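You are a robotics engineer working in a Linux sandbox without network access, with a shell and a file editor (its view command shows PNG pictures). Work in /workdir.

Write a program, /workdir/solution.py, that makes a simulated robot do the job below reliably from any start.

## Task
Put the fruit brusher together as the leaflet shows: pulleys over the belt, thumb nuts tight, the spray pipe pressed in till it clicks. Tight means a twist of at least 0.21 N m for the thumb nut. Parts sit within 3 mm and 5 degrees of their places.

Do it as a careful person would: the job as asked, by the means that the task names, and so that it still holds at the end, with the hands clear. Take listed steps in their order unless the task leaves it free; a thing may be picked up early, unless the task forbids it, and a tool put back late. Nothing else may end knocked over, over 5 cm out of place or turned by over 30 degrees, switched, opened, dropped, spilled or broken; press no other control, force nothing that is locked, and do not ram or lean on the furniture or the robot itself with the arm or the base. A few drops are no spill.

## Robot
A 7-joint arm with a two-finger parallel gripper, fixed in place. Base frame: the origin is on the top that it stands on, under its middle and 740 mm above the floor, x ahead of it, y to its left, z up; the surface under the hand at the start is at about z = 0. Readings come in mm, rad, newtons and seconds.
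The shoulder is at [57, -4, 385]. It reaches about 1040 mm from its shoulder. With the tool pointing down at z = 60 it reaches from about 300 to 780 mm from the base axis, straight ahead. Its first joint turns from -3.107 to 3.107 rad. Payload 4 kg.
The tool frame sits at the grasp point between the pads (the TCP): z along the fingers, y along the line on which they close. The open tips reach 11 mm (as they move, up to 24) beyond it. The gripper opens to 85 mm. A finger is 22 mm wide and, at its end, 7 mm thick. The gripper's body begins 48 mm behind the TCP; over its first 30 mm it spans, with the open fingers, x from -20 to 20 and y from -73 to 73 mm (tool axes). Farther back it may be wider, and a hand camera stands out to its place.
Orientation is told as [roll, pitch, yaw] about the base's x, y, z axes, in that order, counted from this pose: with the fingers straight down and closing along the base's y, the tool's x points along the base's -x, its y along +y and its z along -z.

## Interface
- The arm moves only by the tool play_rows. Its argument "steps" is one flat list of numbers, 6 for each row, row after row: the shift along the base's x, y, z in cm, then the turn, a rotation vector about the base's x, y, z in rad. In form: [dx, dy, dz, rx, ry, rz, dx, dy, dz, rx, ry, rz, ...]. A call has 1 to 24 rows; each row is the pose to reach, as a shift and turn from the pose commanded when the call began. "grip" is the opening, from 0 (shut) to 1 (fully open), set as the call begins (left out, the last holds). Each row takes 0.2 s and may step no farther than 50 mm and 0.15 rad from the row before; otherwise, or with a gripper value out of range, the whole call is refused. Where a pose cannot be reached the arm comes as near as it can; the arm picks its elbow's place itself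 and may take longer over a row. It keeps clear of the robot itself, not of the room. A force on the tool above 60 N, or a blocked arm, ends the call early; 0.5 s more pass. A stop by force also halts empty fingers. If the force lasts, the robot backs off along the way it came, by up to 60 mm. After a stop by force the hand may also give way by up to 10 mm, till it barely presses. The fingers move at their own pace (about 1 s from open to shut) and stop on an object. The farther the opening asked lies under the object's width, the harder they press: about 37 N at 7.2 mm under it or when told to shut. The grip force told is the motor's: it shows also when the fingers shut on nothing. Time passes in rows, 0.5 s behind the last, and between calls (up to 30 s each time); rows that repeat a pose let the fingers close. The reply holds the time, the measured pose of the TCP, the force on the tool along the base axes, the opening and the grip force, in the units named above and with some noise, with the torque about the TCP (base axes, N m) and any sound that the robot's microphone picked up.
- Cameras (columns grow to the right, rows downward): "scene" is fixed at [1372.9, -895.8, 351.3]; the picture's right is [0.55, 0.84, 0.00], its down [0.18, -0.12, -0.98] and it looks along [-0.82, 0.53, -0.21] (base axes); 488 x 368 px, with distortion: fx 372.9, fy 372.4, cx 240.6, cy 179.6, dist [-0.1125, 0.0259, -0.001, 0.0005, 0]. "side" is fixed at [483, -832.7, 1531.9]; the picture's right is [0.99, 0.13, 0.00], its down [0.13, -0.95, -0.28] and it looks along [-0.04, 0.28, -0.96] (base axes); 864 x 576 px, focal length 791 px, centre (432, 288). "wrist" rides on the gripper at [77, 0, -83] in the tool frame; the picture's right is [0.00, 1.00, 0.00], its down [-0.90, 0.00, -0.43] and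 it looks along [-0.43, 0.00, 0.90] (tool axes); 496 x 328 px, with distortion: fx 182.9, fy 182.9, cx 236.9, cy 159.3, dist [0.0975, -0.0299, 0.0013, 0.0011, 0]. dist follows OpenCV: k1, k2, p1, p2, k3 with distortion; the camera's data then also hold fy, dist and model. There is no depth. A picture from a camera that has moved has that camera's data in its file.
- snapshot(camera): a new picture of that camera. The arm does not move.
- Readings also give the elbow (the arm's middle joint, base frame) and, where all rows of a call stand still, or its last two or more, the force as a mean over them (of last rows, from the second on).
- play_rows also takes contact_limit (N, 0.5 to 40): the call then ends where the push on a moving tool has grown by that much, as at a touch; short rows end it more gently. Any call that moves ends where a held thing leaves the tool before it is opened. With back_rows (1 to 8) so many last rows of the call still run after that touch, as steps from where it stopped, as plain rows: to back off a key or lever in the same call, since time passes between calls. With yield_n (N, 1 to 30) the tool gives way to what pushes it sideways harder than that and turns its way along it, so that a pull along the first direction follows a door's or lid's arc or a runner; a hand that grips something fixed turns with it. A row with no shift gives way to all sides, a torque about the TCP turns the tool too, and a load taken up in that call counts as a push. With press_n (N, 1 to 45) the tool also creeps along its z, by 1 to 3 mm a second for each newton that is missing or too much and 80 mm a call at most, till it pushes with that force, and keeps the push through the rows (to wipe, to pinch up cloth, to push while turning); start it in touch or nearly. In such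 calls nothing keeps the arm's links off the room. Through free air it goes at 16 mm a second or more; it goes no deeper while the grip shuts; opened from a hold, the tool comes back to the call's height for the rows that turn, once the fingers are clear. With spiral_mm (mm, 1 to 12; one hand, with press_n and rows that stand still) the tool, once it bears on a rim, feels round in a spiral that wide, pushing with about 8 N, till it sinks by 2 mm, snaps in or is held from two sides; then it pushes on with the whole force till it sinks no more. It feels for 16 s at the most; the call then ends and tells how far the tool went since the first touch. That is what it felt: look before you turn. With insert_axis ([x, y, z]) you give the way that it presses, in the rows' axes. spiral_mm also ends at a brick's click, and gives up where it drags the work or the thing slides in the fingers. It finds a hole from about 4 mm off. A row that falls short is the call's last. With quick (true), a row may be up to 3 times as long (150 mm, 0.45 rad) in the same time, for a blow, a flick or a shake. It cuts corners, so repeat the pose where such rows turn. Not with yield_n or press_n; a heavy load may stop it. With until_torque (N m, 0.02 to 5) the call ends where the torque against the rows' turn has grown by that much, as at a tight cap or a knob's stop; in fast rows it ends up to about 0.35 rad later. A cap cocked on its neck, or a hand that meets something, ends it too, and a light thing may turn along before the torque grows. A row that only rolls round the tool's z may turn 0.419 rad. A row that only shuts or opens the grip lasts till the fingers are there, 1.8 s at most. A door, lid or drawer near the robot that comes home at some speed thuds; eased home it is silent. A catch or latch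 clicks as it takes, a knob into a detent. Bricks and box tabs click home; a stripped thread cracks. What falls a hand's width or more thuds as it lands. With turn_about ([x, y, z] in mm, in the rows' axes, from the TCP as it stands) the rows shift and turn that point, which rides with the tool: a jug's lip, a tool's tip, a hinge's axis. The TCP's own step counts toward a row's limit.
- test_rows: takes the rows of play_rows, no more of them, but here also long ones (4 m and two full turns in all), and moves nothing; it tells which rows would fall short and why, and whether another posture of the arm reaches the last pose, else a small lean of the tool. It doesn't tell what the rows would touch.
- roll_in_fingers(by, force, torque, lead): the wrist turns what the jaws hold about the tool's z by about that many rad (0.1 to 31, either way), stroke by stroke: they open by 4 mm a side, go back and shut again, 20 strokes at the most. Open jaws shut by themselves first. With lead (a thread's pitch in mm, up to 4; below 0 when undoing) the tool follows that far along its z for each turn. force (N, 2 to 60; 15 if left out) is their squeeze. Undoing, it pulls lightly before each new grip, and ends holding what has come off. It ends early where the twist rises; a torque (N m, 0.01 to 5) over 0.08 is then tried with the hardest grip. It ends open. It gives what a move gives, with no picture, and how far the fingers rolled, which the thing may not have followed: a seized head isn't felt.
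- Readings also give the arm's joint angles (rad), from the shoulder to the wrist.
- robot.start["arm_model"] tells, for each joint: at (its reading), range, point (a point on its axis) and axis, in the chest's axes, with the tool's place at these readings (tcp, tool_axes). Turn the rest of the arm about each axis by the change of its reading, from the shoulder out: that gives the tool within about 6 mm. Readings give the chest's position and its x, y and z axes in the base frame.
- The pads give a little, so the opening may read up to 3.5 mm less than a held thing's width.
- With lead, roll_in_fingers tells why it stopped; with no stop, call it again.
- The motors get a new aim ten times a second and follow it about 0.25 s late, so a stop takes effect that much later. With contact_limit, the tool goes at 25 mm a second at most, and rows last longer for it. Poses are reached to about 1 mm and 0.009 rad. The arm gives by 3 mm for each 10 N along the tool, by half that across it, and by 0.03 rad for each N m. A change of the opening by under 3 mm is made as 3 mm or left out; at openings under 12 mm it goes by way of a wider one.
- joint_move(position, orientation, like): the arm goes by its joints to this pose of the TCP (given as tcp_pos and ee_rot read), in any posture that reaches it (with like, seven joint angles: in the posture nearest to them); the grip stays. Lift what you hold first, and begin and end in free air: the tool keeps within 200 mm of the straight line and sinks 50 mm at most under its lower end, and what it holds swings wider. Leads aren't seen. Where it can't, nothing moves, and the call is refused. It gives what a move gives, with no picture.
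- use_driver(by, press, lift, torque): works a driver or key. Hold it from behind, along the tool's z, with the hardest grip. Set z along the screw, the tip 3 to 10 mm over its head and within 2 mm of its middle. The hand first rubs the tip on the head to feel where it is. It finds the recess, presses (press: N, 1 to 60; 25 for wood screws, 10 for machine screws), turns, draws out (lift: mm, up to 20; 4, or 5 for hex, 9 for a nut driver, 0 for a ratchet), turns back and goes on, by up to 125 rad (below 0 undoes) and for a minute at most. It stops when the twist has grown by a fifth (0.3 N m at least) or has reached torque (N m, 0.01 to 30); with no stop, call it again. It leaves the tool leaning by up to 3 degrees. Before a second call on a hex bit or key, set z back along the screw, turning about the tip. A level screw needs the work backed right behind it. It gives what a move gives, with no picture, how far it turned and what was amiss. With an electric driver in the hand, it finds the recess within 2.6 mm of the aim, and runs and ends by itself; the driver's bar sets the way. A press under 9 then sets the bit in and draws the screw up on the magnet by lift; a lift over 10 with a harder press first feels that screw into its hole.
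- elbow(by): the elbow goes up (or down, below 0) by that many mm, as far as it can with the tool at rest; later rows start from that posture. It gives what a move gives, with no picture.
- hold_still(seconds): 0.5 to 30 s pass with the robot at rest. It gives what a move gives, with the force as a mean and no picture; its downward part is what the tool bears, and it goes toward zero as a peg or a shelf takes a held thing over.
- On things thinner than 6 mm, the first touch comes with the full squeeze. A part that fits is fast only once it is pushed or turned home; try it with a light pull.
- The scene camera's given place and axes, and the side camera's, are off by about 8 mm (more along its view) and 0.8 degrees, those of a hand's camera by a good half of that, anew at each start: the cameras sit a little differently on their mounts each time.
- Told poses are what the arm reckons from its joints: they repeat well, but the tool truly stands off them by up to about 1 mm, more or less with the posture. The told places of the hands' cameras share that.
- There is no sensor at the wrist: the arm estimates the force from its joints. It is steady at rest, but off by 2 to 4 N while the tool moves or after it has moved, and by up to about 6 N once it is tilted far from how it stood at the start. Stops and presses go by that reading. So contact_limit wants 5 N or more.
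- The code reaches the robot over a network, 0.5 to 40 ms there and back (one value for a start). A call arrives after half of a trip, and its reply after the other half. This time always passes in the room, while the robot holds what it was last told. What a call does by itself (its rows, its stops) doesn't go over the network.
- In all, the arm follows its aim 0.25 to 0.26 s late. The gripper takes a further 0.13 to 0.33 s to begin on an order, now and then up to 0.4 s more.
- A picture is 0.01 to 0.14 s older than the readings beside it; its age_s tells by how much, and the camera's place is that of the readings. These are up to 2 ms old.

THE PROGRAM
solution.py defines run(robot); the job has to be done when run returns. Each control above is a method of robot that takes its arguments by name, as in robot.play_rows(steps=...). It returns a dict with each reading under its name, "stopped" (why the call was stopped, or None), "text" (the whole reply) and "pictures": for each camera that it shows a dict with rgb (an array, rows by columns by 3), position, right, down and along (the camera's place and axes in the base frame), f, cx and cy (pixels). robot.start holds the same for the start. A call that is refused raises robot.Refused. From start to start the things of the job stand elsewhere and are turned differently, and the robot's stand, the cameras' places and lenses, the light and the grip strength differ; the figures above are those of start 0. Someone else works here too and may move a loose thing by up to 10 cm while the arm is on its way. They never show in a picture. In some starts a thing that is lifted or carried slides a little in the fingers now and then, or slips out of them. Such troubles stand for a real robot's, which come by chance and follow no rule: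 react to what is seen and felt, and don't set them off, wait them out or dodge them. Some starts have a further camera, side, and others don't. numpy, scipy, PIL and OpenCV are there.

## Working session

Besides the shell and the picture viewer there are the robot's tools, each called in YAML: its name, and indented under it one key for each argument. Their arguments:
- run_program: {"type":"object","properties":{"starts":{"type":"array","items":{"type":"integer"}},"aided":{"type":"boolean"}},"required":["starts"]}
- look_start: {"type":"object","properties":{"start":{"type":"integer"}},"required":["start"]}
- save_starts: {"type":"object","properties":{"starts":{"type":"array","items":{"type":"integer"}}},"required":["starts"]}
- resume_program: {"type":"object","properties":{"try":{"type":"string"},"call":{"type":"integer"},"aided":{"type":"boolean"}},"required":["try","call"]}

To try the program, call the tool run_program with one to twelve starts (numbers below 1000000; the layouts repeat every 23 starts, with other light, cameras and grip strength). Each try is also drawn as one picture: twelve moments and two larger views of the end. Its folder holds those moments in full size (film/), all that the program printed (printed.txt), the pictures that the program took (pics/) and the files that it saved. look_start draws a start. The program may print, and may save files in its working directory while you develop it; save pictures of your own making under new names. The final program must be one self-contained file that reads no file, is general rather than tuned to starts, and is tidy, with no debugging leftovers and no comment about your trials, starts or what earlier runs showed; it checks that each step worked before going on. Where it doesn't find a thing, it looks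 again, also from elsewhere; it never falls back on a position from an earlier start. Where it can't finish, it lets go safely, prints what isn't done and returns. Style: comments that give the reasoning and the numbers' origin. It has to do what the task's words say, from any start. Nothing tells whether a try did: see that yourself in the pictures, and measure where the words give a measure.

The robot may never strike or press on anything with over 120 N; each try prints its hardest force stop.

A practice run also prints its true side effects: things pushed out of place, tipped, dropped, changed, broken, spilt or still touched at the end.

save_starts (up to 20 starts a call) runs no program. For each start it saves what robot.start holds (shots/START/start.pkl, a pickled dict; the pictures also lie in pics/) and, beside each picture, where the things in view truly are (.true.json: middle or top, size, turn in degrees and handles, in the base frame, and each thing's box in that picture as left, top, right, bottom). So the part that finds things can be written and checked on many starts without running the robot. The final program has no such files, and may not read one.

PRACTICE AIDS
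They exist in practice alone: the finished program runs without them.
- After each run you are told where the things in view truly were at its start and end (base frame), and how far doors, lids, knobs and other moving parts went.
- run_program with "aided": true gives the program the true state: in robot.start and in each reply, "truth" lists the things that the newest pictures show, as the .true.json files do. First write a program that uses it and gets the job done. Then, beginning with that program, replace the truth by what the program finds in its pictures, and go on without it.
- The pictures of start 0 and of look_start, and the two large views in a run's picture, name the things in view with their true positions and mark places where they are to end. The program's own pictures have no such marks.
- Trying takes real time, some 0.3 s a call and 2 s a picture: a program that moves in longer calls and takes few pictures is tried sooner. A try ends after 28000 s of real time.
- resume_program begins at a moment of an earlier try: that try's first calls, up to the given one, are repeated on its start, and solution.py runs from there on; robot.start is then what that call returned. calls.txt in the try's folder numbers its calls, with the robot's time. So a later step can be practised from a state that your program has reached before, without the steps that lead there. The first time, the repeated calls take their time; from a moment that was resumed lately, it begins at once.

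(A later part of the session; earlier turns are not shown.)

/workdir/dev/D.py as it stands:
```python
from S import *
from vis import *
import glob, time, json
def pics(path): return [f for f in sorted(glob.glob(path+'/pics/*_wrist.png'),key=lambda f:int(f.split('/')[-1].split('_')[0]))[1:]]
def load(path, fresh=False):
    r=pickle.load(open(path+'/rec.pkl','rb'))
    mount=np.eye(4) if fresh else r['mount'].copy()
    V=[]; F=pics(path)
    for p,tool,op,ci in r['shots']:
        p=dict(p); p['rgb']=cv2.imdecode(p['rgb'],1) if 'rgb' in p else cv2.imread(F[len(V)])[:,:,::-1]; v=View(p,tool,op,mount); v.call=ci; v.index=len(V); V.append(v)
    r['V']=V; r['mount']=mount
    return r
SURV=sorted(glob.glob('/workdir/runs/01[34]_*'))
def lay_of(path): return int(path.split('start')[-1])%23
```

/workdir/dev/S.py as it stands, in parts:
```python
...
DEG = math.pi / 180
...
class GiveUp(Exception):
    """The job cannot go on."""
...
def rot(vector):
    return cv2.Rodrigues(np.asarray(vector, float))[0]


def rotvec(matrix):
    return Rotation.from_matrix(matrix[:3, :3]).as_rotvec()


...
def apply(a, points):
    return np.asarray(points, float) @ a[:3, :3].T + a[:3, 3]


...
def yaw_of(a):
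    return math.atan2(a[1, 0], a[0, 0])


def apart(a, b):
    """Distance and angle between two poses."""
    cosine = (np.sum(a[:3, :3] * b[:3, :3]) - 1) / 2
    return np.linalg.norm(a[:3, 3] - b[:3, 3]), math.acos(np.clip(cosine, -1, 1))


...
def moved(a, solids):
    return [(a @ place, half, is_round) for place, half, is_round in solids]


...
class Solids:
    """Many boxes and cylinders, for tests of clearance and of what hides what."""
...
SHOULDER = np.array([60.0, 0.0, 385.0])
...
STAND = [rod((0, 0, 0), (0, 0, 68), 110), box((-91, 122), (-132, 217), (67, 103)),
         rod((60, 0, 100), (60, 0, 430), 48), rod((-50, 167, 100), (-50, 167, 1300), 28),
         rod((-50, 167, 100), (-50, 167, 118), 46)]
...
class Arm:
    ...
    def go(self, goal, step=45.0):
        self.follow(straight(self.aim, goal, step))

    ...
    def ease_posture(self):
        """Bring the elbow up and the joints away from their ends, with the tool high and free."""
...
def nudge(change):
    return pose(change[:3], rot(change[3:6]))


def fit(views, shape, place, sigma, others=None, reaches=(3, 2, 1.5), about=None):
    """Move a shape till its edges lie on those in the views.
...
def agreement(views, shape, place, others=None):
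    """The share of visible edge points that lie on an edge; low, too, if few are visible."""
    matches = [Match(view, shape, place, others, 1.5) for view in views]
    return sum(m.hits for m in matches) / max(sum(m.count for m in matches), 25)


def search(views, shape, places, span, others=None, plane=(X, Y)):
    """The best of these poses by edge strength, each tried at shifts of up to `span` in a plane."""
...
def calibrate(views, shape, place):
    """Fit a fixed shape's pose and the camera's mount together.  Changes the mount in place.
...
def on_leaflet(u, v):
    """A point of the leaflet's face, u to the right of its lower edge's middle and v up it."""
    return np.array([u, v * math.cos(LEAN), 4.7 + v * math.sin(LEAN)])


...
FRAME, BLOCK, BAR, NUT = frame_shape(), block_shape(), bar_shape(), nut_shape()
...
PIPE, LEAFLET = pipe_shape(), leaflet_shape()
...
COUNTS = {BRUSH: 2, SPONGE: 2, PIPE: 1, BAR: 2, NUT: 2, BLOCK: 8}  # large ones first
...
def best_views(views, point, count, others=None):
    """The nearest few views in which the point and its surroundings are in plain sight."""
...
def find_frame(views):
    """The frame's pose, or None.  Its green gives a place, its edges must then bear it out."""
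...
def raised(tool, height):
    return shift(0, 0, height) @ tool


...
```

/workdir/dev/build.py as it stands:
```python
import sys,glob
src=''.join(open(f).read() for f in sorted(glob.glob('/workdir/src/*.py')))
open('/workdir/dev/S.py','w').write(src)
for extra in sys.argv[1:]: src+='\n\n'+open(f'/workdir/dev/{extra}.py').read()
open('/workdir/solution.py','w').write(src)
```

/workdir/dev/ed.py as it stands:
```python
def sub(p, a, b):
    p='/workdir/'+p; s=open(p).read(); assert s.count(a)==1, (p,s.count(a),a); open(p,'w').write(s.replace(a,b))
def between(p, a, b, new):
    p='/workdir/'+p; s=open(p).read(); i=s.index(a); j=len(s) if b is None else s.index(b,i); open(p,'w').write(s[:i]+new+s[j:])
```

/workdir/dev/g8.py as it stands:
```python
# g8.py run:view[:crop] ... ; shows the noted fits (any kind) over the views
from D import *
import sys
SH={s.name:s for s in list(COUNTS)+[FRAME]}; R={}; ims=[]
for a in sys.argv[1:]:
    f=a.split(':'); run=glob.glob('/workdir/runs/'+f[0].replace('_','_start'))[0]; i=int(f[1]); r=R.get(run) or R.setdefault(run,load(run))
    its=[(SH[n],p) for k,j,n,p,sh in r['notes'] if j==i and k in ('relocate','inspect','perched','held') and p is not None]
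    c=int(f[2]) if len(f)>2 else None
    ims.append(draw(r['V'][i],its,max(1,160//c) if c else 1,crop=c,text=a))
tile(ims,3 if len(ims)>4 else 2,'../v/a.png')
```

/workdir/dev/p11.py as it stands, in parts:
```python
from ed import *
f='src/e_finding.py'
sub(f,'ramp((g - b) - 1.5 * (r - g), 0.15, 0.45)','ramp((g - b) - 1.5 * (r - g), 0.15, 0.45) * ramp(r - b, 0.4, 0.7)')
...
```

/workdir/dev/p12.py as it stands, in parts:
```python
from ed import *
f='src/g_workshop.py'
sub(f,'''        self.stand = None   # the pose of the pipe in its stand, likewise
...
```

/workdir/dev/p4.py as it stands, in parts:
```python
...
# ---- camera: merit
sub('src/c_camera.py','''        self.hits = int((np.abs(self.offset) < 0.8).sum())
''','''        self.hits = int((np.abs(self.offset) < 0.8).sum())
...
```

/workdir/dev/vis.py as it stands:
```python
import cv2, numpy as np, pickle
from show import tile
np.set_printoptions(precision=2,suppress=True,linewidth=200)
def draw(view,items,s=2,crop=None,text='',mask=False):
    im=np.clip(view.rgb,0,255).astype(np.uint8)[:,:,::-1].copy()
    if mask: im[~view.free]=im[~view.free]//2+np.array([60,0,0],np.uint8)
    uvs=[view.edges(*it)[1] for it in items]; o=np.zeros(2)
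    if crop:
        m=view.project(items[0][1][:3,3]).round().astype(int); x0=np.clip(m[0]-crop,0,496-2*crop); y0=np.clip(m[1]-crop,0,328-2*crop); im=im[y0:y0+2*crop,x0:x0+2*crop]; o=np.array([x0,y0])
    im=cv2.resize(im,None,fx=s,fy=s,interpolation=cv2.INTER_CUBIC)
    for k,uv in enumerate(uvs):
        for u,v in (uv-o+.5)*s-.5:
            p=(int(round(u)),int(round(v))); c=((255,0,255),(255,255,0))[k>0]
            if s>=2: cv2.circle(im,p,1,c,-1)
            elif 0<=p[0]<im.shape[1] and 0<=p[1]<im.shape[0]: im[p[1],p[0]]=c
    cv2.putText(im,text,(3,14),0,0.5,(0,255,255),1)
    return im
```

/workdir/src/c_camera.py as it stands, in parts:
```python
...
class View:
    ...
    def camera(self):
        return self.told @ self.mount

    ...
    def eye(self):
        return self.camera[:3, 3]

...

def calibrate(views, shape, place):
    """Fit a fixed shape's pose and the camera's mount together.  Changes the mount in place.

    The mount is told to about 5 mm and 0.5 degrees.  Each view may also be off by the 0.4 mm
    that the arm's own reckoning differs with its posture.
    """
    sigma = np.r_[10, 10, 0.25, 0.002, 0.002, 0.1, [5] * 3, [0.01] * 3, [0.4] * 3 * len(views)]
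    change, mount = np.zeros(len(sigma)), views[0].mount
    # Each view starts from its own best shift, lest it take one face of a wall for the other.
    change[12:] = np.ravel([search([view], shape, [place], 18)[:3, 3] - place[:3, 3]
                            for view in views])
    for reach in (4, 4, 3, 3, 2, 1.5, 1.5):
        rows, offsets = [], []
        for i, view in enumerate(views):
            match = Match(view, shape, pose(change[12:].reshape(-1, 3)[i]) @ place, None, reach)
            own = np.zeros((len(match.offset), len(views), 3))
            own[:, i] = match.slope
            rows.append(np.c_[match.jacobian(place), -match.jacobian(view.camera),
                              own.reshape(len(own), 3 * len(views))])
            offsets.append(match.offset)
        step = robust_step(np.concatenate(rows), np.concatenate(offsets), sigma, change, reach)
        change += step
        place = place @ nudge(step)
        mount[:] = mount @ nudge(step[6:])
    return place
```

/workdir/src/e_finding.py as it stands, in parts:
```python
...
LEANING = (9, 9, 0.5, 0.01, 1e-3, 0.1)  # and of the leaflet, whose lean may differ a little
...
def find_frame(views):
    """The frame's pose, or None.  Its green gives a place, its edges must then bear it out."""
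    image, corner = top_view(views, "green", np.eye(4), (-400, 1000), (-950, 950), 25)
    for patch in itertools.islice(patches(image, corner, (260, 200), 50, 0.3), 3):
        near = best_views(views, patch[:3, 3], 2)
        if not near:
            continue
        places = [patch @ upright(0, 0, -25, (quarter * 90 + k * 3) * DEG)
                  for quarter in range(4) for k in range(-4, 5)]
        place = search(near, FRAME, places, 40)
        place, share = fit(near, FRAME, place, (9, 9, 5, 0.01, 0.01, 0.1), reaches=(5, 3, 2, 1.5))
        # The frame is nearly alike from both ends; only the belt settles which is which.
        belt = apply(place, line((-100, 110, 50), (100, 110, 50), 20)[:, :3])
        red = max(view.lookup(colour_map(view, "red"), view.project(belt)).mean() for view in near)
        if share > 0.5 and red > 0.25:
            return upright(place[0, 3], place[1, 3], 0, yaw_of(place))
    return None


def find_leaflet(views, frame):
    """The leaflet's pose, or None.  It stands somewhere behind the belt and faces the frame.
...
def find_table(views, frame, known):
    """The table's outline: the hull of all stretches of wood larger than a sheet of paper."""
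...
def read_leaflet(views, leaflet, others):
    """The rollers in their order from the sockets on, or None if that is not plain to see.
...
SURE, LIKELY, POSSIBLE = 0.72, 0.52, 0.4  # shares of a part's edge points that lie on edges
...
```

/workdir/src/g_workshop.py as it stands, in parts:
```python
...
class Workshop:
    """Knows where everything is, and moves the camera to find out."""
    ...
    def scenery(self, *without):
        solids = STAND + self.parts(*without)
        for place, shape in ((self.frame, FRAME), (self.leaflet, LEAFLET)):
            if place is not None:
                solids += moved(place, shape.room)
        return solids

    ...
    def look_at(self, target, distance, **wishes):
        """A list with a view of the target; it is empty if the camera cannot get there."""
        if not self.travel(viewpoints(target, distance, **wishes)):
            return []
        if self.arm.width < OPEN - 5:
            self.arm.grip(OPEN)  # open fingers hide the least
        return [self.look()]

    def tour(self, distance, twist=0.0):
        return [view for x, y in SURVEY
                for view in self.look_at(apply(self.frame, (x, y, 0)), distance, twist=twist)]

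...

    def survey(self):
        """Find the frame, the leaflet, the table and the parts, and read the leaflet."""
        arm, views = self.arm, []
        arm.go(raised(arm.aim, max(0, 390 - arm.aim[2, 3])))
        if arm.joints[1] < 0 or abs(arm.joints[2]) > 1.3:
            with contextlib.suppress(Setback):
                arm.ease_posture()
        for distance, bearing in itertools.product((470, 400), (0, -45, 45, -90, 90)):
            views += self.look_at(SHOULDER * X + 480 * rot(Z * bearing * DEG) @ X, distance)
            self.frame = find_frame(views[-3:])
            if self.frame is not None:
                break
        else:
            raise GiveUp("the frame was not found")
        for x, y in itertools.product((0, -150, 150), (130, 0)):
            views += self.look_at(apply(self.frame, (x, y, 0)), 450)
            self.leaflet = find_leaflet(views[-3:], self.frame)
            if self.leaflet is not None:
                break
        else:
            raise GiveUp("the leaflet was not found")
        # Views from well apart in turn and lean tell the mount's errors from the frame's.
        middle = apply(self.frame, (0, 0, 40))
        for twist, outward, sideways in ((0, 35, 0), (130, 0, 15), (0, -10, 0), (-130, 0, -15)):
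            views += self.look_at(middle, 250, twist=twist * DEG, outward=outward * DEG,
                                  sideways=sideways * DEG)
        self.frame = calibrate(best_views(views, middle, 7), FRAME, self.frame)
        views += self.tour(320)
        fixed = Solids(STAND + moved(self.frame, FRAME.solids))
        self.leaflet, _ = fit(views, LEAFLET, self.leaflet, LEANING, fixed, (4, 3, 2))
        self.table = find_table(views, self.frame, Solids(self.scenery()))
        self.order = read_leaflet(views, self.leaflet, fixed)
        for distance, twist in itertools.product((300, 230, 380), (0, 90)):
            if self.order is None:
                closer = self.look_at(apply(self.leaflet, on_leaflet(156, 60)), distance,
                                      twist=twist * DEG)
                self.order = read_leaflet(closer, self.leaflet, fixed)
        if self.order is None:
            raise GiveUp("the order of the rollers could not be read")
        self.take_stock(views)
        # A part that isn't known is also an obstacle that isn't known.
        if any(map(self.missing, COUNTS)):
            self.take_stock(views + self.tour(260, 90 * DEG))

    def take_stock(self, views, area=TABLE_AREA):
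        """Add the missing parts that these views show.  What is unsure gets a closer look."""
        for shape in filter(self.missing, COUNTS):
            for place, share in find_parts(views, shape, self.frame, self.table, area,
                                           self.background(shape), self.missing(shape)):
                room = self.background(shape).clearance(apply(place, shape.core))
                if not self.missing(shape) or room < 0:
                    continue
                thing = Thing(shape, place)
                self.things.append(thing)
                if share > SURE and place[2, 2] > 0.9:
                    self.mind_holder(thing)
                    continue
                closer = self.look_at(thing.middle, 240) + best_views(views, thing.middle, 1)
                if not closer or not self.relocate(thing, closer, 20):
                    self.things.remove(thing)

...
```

View /workdir/v/a.png

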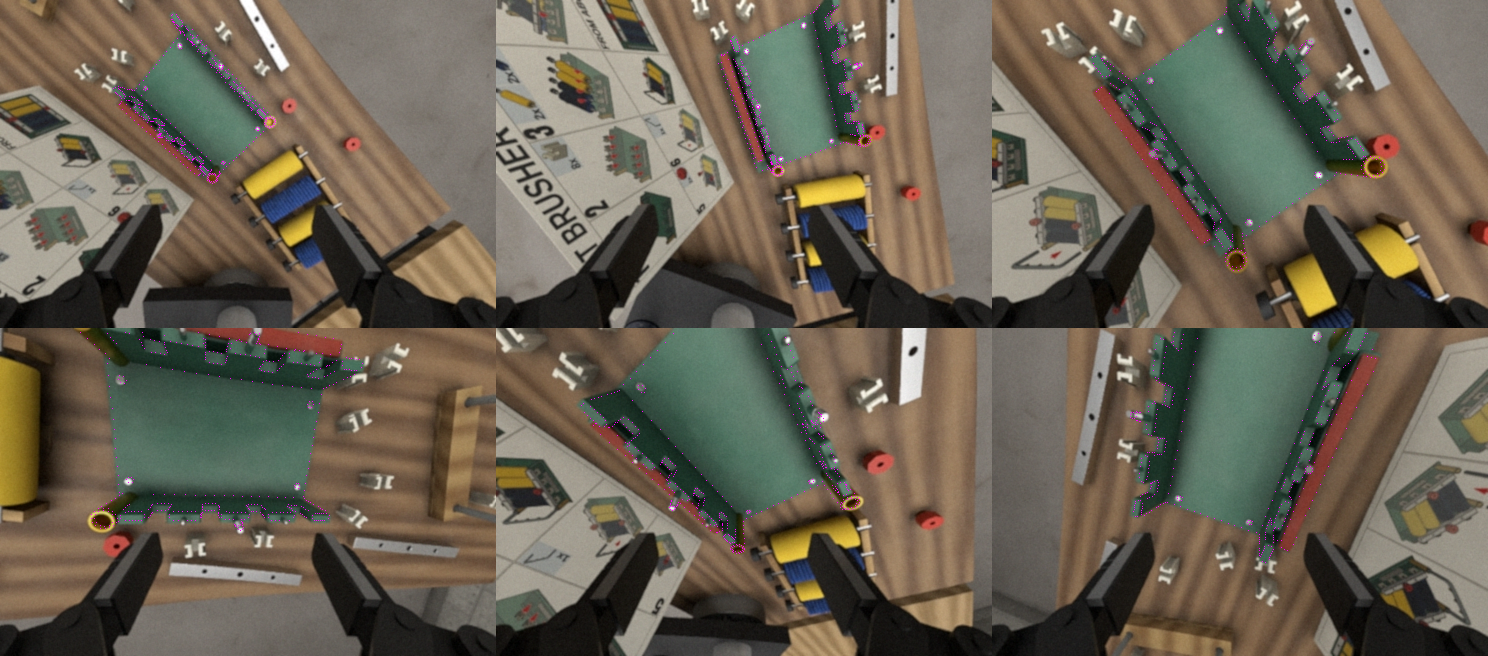

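```bash
cd /workdir/dev; cat > c2.py <<'E'
from D import *
import sys
r=load(glob.glob('/workdir/runs/'+sys.argv[1].replace('_','_start'))[0],fresh=True); V=r['V']; m=r['mount']
fr=find_frame(V[:1]); print(fr[:3,3],yaw_of(fr)/DEG)
B=best_views(V[:6],apply(fr,(0,0,40)),7); print([v.index for v in B])
for v in B: print(v.index,(search([v],FRAME,[fr],18)[:3,3]-fr[:3,3]).round(1),end=' ')
print()
for k in range(5):
    fr=calibrate(B,FRAME,fr); print(m[:3,3].round(1),(rotvec(m)/DEG).round(2),fr[:3,3].round(1),round(yaw_of(fr)/DEG,2),[round(agreement([v],FRAME,fr),2) for v in B])
    print('   ',[ (fit([v],FRAME,fr,(3,3,3,1e-4,1e-4,1e-4))[0][:3,3]-fr[:3,3]).round(1).tolist() for v in B],[round(fit([v],FRAME,fr,(3,3,3,.01,.01,.01))[1],2) for v in B])
E
python c2.py 022_474; grep -h survey ../runs/*_start{14,244}/log.txt | cut -c1-100
```

```text
[562.23  90.48   0.  ] 44.91714602559034
[3, 5, 4, 2, 1, 0]
3 [-2.  4.  0.] 5 [-4.  0.  0.] 4 [-6.  0.  0.] 2 [-6.  0.  0.] 1 [ 3. -3.  0.] 0 [0. 0. 0.] 
[ 0.5 -2.3  7.7] [-0.2   0.   -0.17] [560.5  90.    0.2] 45.05 [0.4, 0.5, 0.55, 0.53, 0.61, 0.72]
    [[0.8, -1.7, 3.5], [0.5, -1.2, 3.5], [3.1, -0.5, 3.5], [-0.0, -0.6, 3.2], [0.5, -0.1, 2.1], [0.5, 0.1, 3.5]] [0.87, 0.87, 0.86, 0.9, 0.78, 0.83]
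[-0.3 -2.4 11.3] [-0.02  0.24 -0.02] [561.6  89.    0.1] 44.95 [0.84, 0.85, 0.78, 0.85, 0.79, 0.82]
    [[0.3, -0.0, 0.1], [-0.3, -0.2, -0.0], [0.6, -0.1, 0.1], [-0.4, 0.2, -0.1], [-0.1, 0.1, -0.0], [-0.0, 0.0, -0.4]] [0.86, 0.88, 0.86, 0.89, 0.78, 0.83]
[-0.3 -2.4 11.4] [-0.02  0.24 -0.02] [561.6  89.    0.1] 44.95 [0.84, 0.86, 0.79, 0.86, 0.79, 0.82]
    [[0.3, -0.0, 0.1], [-0.3, -0.2, -0.0], [0.5, -0.1, 0.1], [-0.4, 0.2, -0.1], [-0.2, 0.2, 0.0], [-0.0, 0.1, -0.4]] [0.87, 0.88, 0.86, 0.89, 0.78, 0.83]
[-0.3 -2.4 11.5] [-0.02  0.24 -0.02] [561.6  89.   -0. ] 44.95 [0.84, 0.86, 0.8, 0.87, 0.79, 0.82]
    [[0.3, -0.0, 0.1], [-0.3, -0.2, -0.0], [0.5, -0.1, 0.1], [-0.4, 0.2, -0.1], [-0.2, 0.2, 0.0], [-0.0, 0.1, -0.4]] [0.86, 0.87, 0.85, 0.9, 0.79, 0.82]
[-0.3 -2.5 11.6] [-0.02  0.24 -0.01] [561.6  89.1  -0.1] 44.95 [0.84, 0.86, 0.81, 0.86, 0.78, 0.83]
    [[0.3, -0.0, 0.1], [-0.2, -0.3, -0.0], [0.4, -0.1, 0.1], [-0.4, 0.2, -0.1], [-0.2, 0.2, 0.0], [0.0, 0.0, -0.4]] [0.87, 0.88, 0.86, 0.89, 0.79, 0.83]
72s c48 v22 survey [561.   88.1  -0.1] [ 1.3 -0.5  2. ] (1407.5009765625, 714.997802734375) ['b', 'bgrep: ../runs/*_start14/log.txt: No such file or directory
```

```bash
cd /workdir/dev; cat > c3.py <<'E'
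from D import *
import sys
rng=np.random.default_rng(int(sys.argv[1]))
runs=sorted(glob.glob('/workdir/runs/022_*'))[int(sys.argv[1])::2]
for run in runs:
    r=load(run); V=r['V'][:8]; m=r['mount']; fr=r['frame']
    B=best_views(V[:6],apply(fr,(0,0,40)),7)
    m0=m.copy()
    for k in range(3): fr=calibrate(B,FRAME,fr)
    true=m.copy(); print(run[-3:],len(B),m0[:3,3].round(1),true[:3,3].round(1),round(agreement(B,FRAME,fr),2),end=' | ')
    for dz in (-20,-14,14,20):
        m[:]=true@nudge(np.r_[rng.normal(0,4,2),dz,rng.normal(0,.009,3)])
        for v in V: v.__dict__.pop('x',None)
        f=find_frame(V[:1]) 
        if f is None: f=find_frame(V[:2])
        if f is None: print(dz,'noframe',end=' '); continue
        e=[]
        for k in range(4): f=calibrate(B,FRAME,f); e.append(round(float(np.linalg.norm(m[:3,3]-true[:3,3])),1))
        print(dz,e,end=' ',flush=True)
    print()
E
(timeout 550 python c3.py 0 > m2a.txt 2>&1 &); timeout 550 python c3.py 1 > m2b.txt 2>&1; sleep 10; cat m2a.txt m2b.txt
```

```text
460 6 [1.7 0.5 3.4] [1.8 0.4 3.6] 0.89 | -20 [10.9, 0.5, 0.5, 0.5] -14 [5.0, 0.4, 0.3, 0.2] 14 [0.1, 0.1, 0.0, 0.0] 20 [9.5, 0.4, 0.4, 0.3] 
466 6 [ 6.8  3.3 -4.3] [ 6.8  3.3 -4.2] 0.85 | -20 noframe -14 [1.0, 0.3, 0.2, 0.2] 14 [1.5, 0.1, 0.1, 0.0] 20 noframe 
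472 6 [-0.2 -3.5  9.7] [-0.1 -3.6 10.4] 0.87 | -20 [15.1, 12.6, 1.2, 0.5] -14 [12.2, 1.1, 0.4, 0.3] 14 [9.4, 2.6, 0.5, 0.3] 20 [19.7, 18.3, 13.2, 6.0] 
474 6 [ 0.5 -2.3  7.7] [-0.4 -2.5 11.5] 0.83 | -20 [19.1, 13.6, 0.2, 0.0] -14 [11.8, 0.3, 0.2, 0.3] 14 [1.6, 0.2, 0.2, 0.3] 20 [12.5, 0.5, 0.3, 0.2] 
478 6 [-1.7  0.8 -3.9] [-1.7  0.7 -3.7] 0.9 | -20 [11.8, 1.6, 0.7, 0.5] -14 [14.0, 8.6, 0.5, 0.4] 14 [1.0, 0.2, 0.1, 0.1] 20 noframe 
480 6 [-2.6  2.4 -4.1] [-2.6  2.4 -4.1] 0.93 | -20 [10.6, 0.5, 0.4, 0.4] -14 [0.2, 0.1, 0.1, 0.0] 14 [0.6, 0.1, 0.0, 0.0] 20 noframe 
463 6 [-0.6 -1.6 -1.6] [-0.6 -1.7 -1.4] 0.88 | -20 [12.2, 0.4, 0.3, 0.3] -14 [0.2, 0.1, 0.1, 0.0] 14 [0.5, 0.1, 0.0, 0.0] 20 [1.5, 0.0, 0.0, 0.1] 
469 6 [ 0.4  1.9 -5.7] [ 0.4  1.9 -5.5] 0.86 | -20 [12.5, 0.3, 0.2, 0.1] -14 [8.5, 0.2, 0.1, 0.1] 14 [12.3, 0.2, 0.1, 0.1] 20 [11.1, 0.8, 0.7, 0.6] 
473 6 [ 2.   1.8 -4.8] [ 2.   1.7 -4.5] 0.89 | -20 [12.7, 0.8, 0.4, 0.3] -14 [11.2, 0.3, 0.2, 0.1] 14 [3.8, 0.4, 0.3, 0.2] 20 noframe 
475 6 [1.9 2.1 4.9] [1.9 2.  5.1] 0.88 | -20 [15.7, 3.9, 0.5, 0.4] -14 [11.8, 0.5, 0.3, 0.2] 14 [10.0, 0.1, 0.0, 0.1] 20 [16.0, 10.6, 0.1, 0.1] 
479 6 [ 1.   2.7 -0.8] [ 1.   2.6 -0.6] 0.92 | -20 [18.0, 1.1, 0.2, 0.1] -14 [1.5, 0.4, 0.3, 0.2] 14 [1.4, 0.3, 0.2, 0.1] 20 [11.6, 0.8, 0.8, 0.7] 
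482 6 [-2.3  3.3 -3.8] [-2.4  3.3 -3.7] 0.9 | -20 [14.8, 1.4, 0.8, 0.7] -14 [6.0, 0.3, 0.3, 0.2] 14 [0.5, 0.1, 0.0, 0.0] 20 [14.2, 0.1, 0.0, 0.0] 
```

```bash
cd /workdir/dev; cat > p13.py <<'E'
from ed import *
f='src/e_finding.py'
sub(f,'''        place, share = fit(near, FRAME, place, (9, 9, 5, 0.01, 0.01, 0.1), reaches=(5, 3, 2, 1.5))
''','''        place, share = fit(near, FRAME, place, (9, 9, 12, 0.01, 0.01, 0.1),
                           reaches=(5, 5, 4, 3, 3, 2, 1.5))
''')
f='src/g_workshop.py'
between(f,'    def survey(self):','    def take_stock(','''    def survey(self):
        """Find the frame, the leaflet, the table and the parts, and read the leaflet."""
        arm = self.arm
        arm.go(raised(arm.aim, max(0, 390 - arm.aim[2, 3])))
        if arm.joints[1] < 0 or abs(arm.joints[2]) > 1.3:
            with contextlib.suppress(Setback):
                arm.ease_posture()
        views = self.find_fixtures() + self.tour(320)
        fixed = Solids(STAND + moved(self.frame, FRAME.solids))
        self.leaflet, _ = fit(views, LEAFLET, self.leaflet, LEANING, fixed, (4, 3, 2))
        self.table = find_table(views, self.frame, Solids(self.scenery()))
        self.order = read_leaflet(views, self.leaflet, fixed)
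        for distance, twist in itertools.product((300, 230, 380), (0, 90)):
            if self.order is None:
                closer = self.look_at(apply(self.leaflet, on_leaflet(156, 60)), distance,
                                      twist=twist * DEG)
                self.order = read_leaflet(closer, self.leaflet, fixed)
        if self.order is None:
            raise GiveUp("the order of the rollers could not be read")
        self.take_stock(views)
        # A part that isn't known is also an obstacle that isn't known.
        if any(map(self.missing, COUNTS)):
            self.take_stock(views + self.tour(260, 90 * DEG))

    def find_fixtures(self):
        """Find the frame and the leaflet, and calibrate the camera.  Gives the views taken."""
        views = []
        for distance, bearing in itertools.product((470, 400), (0, -45, 45, -90, 90)):
            views += self.look_at(SHOULDER * X + 480 * rot(Z * bearing * DEG) @ X, distance)
            self.frame = find_frame(views[-3:])
            if self.frame is not None:
                break
        else:
            raise GiveUp("the frame was not found")
        self.calibrate(views, 2)  # even one view tells how far off the mount is in depth
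        for x, y in itertools.product((0, -150, 150), (130, 0)):
            views += self.look_at(apply(self.frame, (x, y, 0)), 450)
            self.leaflet = find_leaflet(views[-3:], self.frame)
            if self.leaflet is not None:
                break
        else:
            raise GiveUp("the leaflet was not found")
        # Views from well apart in turn and lean tell the mount's errors from the frame's.
        for spin in (0, 40, -40):
            for twist, outward, sideways in ((0, 35, 0), (130, 0, 15), (0, -10, 0), (-130, 0, -15)):
                views += self.look_at(apply(self.frame, (0, 0, 40)), 250, twist=(twist + spin) * DEG,
                                      outward=outward * DEG, sideways=sideways * DEG)
            if self.calibrate(views, 5) > SURE:
                break
        return views

    def calibrate(self, views, passes):
        """Mend the mount and the frame's pose, by some 7 mm a pass.  Gives how well they fit."""
        near = best_views(views, apply(self.frame, (0, 0, 40)), 7)
        for _ in range(passes if near else 0):
            self.frame = fit_mount(near, FRAME, self.frame)
        return agreement(near, FRAME, self.frame)

''')
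sub('src/c_camera.py','def calibrate(views, shape, place):','def fit_mount(views, shape, place):')
E
python p13.py; python build.py; cat > c3.py <<'E'
from D import *
import sys
rng=np.random.default_rng(int(sys.argv[1]))
runs=sorted(glob.glob('/workdir/runs/022_*'))[int(sys.argv[1])::2]
for run in runs:
    r=load(run); V=r['V'][:8]; m=r['mount']; w=Workshop.__new__(Workshop); w.frame=r['frame']
    w.calibrate(V[:6],3); true=m.copy(); fr=w.frame; print(run[-3:],end=' | ')
    for dz in (None,-20,12,20):
        m[:]=np.eye(4) if dz is None else true@nudge(np.r_[rng.normal(0,4,2),dz,rng.normal(0,.009,3)])
        w.frame=find_frame(V[:1]) 
        if w.frame is None: print(dz,'noframe',end=' '); continue
        err=lambda:round(float(np.linalg.norm(m[:3,3]-true[:3,3])),1)
        w.calibrate(V[:1],2); e=[err()]; L=find_leaflet(V[:2],w.frame); e.append(None if L is None else round(apart(L,r['leaflet'])[0]))
        a=w.calibrate(V[:6],5); e+=[err(),round(float(apart(w.frame,fr)[0]),1),round(a,2)]
        print(dz,e,end=' ',flush=True)
    print()
E
(timeout 550 python c3.py 0 > m2a.txt 2>&1 &); timeout 550 python c3.py 1 > m2b.txt 2>&1; sleep 10; cat m2a.txt m2b.txt
```

```text
460 | None [2.6, 4, 0.0, 0.0, 0.89] -20 [12.5, None, 0.0, 0.0, 0.89] 12 [14.0, 17, 0.0, 0.0, 0.89] 20 [12.4, 19, 0.2, 0.2, 0.89] 
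466 | None [7.2, 9, 0.0, 0.0, 0.85] -20 [6.9, 8, 0.0, 0.0, 0.85] 12 [8.9, 7, 0.0, 0.0, 0.85] 20 [2.6, 2, 0.1, 0.1, 0.85] 
472 | None [2.0, 2, 0.2, 0.2, 0.87] -20 [6.9, 4, 0.2, 0.2, 0.87] 12 [12.3, None, 0.3, 0.3, 0.87] 20 [17.5, None, 0.0, 0.0, 0.87] 
474 | None [0.4, 3, 0.3, 0.3, 0.83] -20 [1.0, 6, 0.3, 0.3, 0.83] 12 [2.5, 4, 0.3, 0.3, 0.83] 20 [6.0, 6, 0.3, 0.3, 0.83] 
478 | None [2.5, 2, 0.1, 0.1, 0.9] -20 [11.2, 12, 0.0, 0.0, 0.9] 12 [8.1, 6, 0.1, 0.1, 0.9] 20 noframe 
480 | None [2.7, 3, 0.0, 0.0, 0.93] -20 [9.4, 12, 0.0, 0.0, 0.93] 12 [0.7, 2, 0.0, 0.0, 0.93] 20 [6.4, 3, 0.0, 0.0, 0.93] 
463 | None [2.6, 2, 0.1, 0.1, 0.88] -20 [1.9, 4, 0.0, 0.0, 0.88] 12 [1.8, 3, 0.1, 0.1, 0.88] 20 [7.3, 7, 0.1, 0.1, 0.88] 
469 | None [1.6, 1, 0.0, 0.0, 0.86] -20 [8.3, 14, 0.0, 0.0, 0.86] 12 [1.7, 3, 0.0, 0.0, 0.86] 20 [8.6, 9, 0.0, 0.0, 0.86] 
473 | None [2.2, 2, 0.1, 0.1, 0.89] -20 [13.9, 14, 0.3, 0.3, 0.89] 12 [3.5, 4, 0.1, 0.1, 0.89] 20 [11.1, 25, 0.1, 0.1, 0.89] 
475 | None [4.7, 5, 0.1, 0.1, 0.88] -20 [27.8, None, 0.5, 0.5, 0.87] 12 [1.7, 2, 0.1, 0.1, 0.88] 20 [23.5, None, 0.1, 0.1, 0.88] 
479 | None [2.3, 3, 0.1, 0.1, 0.92] -20 [2.7, 4, 0.0, 0.0, 0.92] 12 [4.3, 4, 0.1, 0.1, 0.92] 20 [6.8, 6, 0.1, 0.1, 0.92] 
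482 | None [2.9, 5, 0.0, 0.0, 0.9] -20 [24.6, 15, 0.8, 0.8, 0.89] 12 [5.5, 4, 0.1, 0.1, 0.9] 20 [3.8, 3, 0.1, 0.1, 0.9] 
```

```bash
cd /workdir/dev; cat > p14.py <<'E'
from ed import *
f='src/g_workshop.py'
sub(f,'''        self.calibrate(views, 2)  # even one view tells how far off the mount is in depth
''','')
sub(f,'''(x, y, 0)), 450)
''','''(x, y, 0)), 450)
            self.calibrate(views, 3)
''')
sub(f,'''        self.leaflet, _ = fit(views, LEAFLET, self.leaflet, LEANING, fixed, (4, 3, 2))
''','''        self.leaflet, _ = fit(views, LEAFLET, search(views, LEAFLET, [self.leaflet], 20, fixed),
                              LEANING, fixed, (4, 3, 2))
''')
E
python p14.py; python build.py; sed -i 's/w.calibrate(V\[:1\],2)/w.calibrate(V[:2],3)/; s/; e+=\[err/; W=r["V"][:16]; K=Solids(STAND+moved(fr,FRAME.solids)); L2=r["leaflet"] if L is None else fit(W,LEAFLET,search(W,LEAFLET,[L],20,K),LEANING,K,(4,3,2))[0]; e+=[round(apart(L2,r["leaflet"])[0]),err/' c3.py; (timeout 550 python c3.py 0 > m2a.txt 2>&1 &); timeout 550 python c3.py 1 > m2b.txt 2>&1; sleep 15; cat m2a.txt m2b.txt; python g8.py 022_478:73:160 022_478:74:160 022_478:75:160 022_478:76:160 022_478:77:160 022_478:72:160
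```

```text
460 | None [2.5, 2, 0, 0.0, 0.0, 0.89] -20 [13.5, 5, 0, 0.0, 0.0, 0.89] 12 [13.6, 9, 0, 0.1, 0.1, 0.89] 20 [24.3, None, 0, 0.1, 0.1, 0.89] 
466 | None [1.2, 1, 0, 0.0, 0.0, 0.85] -20 [4.1, 3, 0, 0.0, 0.0, 0.85] 12 [1.6, 3, 0, 0.0, 0.0, 0.85] 20 [1.8, 2, 0, 0.1, 0.1, 0.85] 
472 | None [2.5, 2, 1, 0.2, 0.2, 0.87] -20 [2.7, 2, 1, 0.2, 0.2, 0.87] 12 [11.7, 16, 7, 0.1, 0.1, 0.87] 20 [15.7, 9, 1, 0.1, 0.1, 0.87] 
474 | None [1.2, 3, 3, 0.3, 0.3, 0.83] -20 [11.7, 14, 3, 0.3, 0.3, 0.83] 12 [1.4, 3, 3, 0.3, 0.3, 0.83] 20 [11.9, 15, 3, 0.3, 0.3, 0.83] 
478 | None [1.2, 1, 0, 0.1, 0.1, 0.9] -20 [3.9, 4, 0, 0.0, 0.0, 0.9] 12 [3.1, 3, 0, 0.1, 0.1, 0.9] 20 noframe 
480 | None [1.8, 2, 0, 0.0, 0.0, 0.93] -20 [3.4, 4, 0, 0.0, 0.0, 0.93] 12 [2.4, 2, 0, 0.0, 0.0, 0.93] 20 [3.8, 4, 0, 0.0, 0.0, 0.93] 
463 | None [1.5, 2, 0, 0.1, 0.1, 0.88] -20 [4.2, 5, 0, 0.0, 0.0, 0.88] 12 [1.7, 2, 0, 0.1, 0.1, 0.88] 20 [27.4, 36, 13, 0.3, 0.3, 0.88] 
469 | None [1.6, 2, 0, 0.0, 0.0, 0.86] -20 [13.1, 13, 1, 0.0, 0.0, 0.86] 12 [5.3, 7, 0, 0.1, 0.1, 0.86] 20 [3.6, 6, 1, 0.0, 0.0, 0.86] 
473 | None [2.8, 3, 0, 0.1, 0.1, 0.89] -20 [9.6, 7, 0, 0.0, 0.0, 0.89] 12 [2.5, 2, 0, 0.1, 0.1, 0.89] 20 [4.0, 4, 0, 0.1, 0.1, 0.89] 
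475 | None [1.0, 2, 0, 0.1, 0.1, 0.88] -20 [30.2, 14, 0, 0.2, 0.2, 0.87] 12 [3.3, 2, 0, 0.1, 0.1, 0.88] 20 [41.5, 42, 27, 14.5, 13.6, 0.41] 
479 | None [0.5, 0, 0, 0.1, 0.1, 0.92] -20 [2.0, 3, 0, 0.1, 0.1, 0.92] 12 [1.4, 1, 0, 0.1, 0.1, 0.92] 20 [1.7, 1, 0, 0.2, 0.2, 0.92] 
482 | None [3.6, 5, 0, 0.0, 0.0, 0.9] -20 [43.0, 35, 11, 1.8, 1.8, 0.88] 12 [1.5, 2, 0, 0.1, 0.1, 0.9] 20 [1.7, 2, 0, 0.1, 0.1, 0.9] 
```

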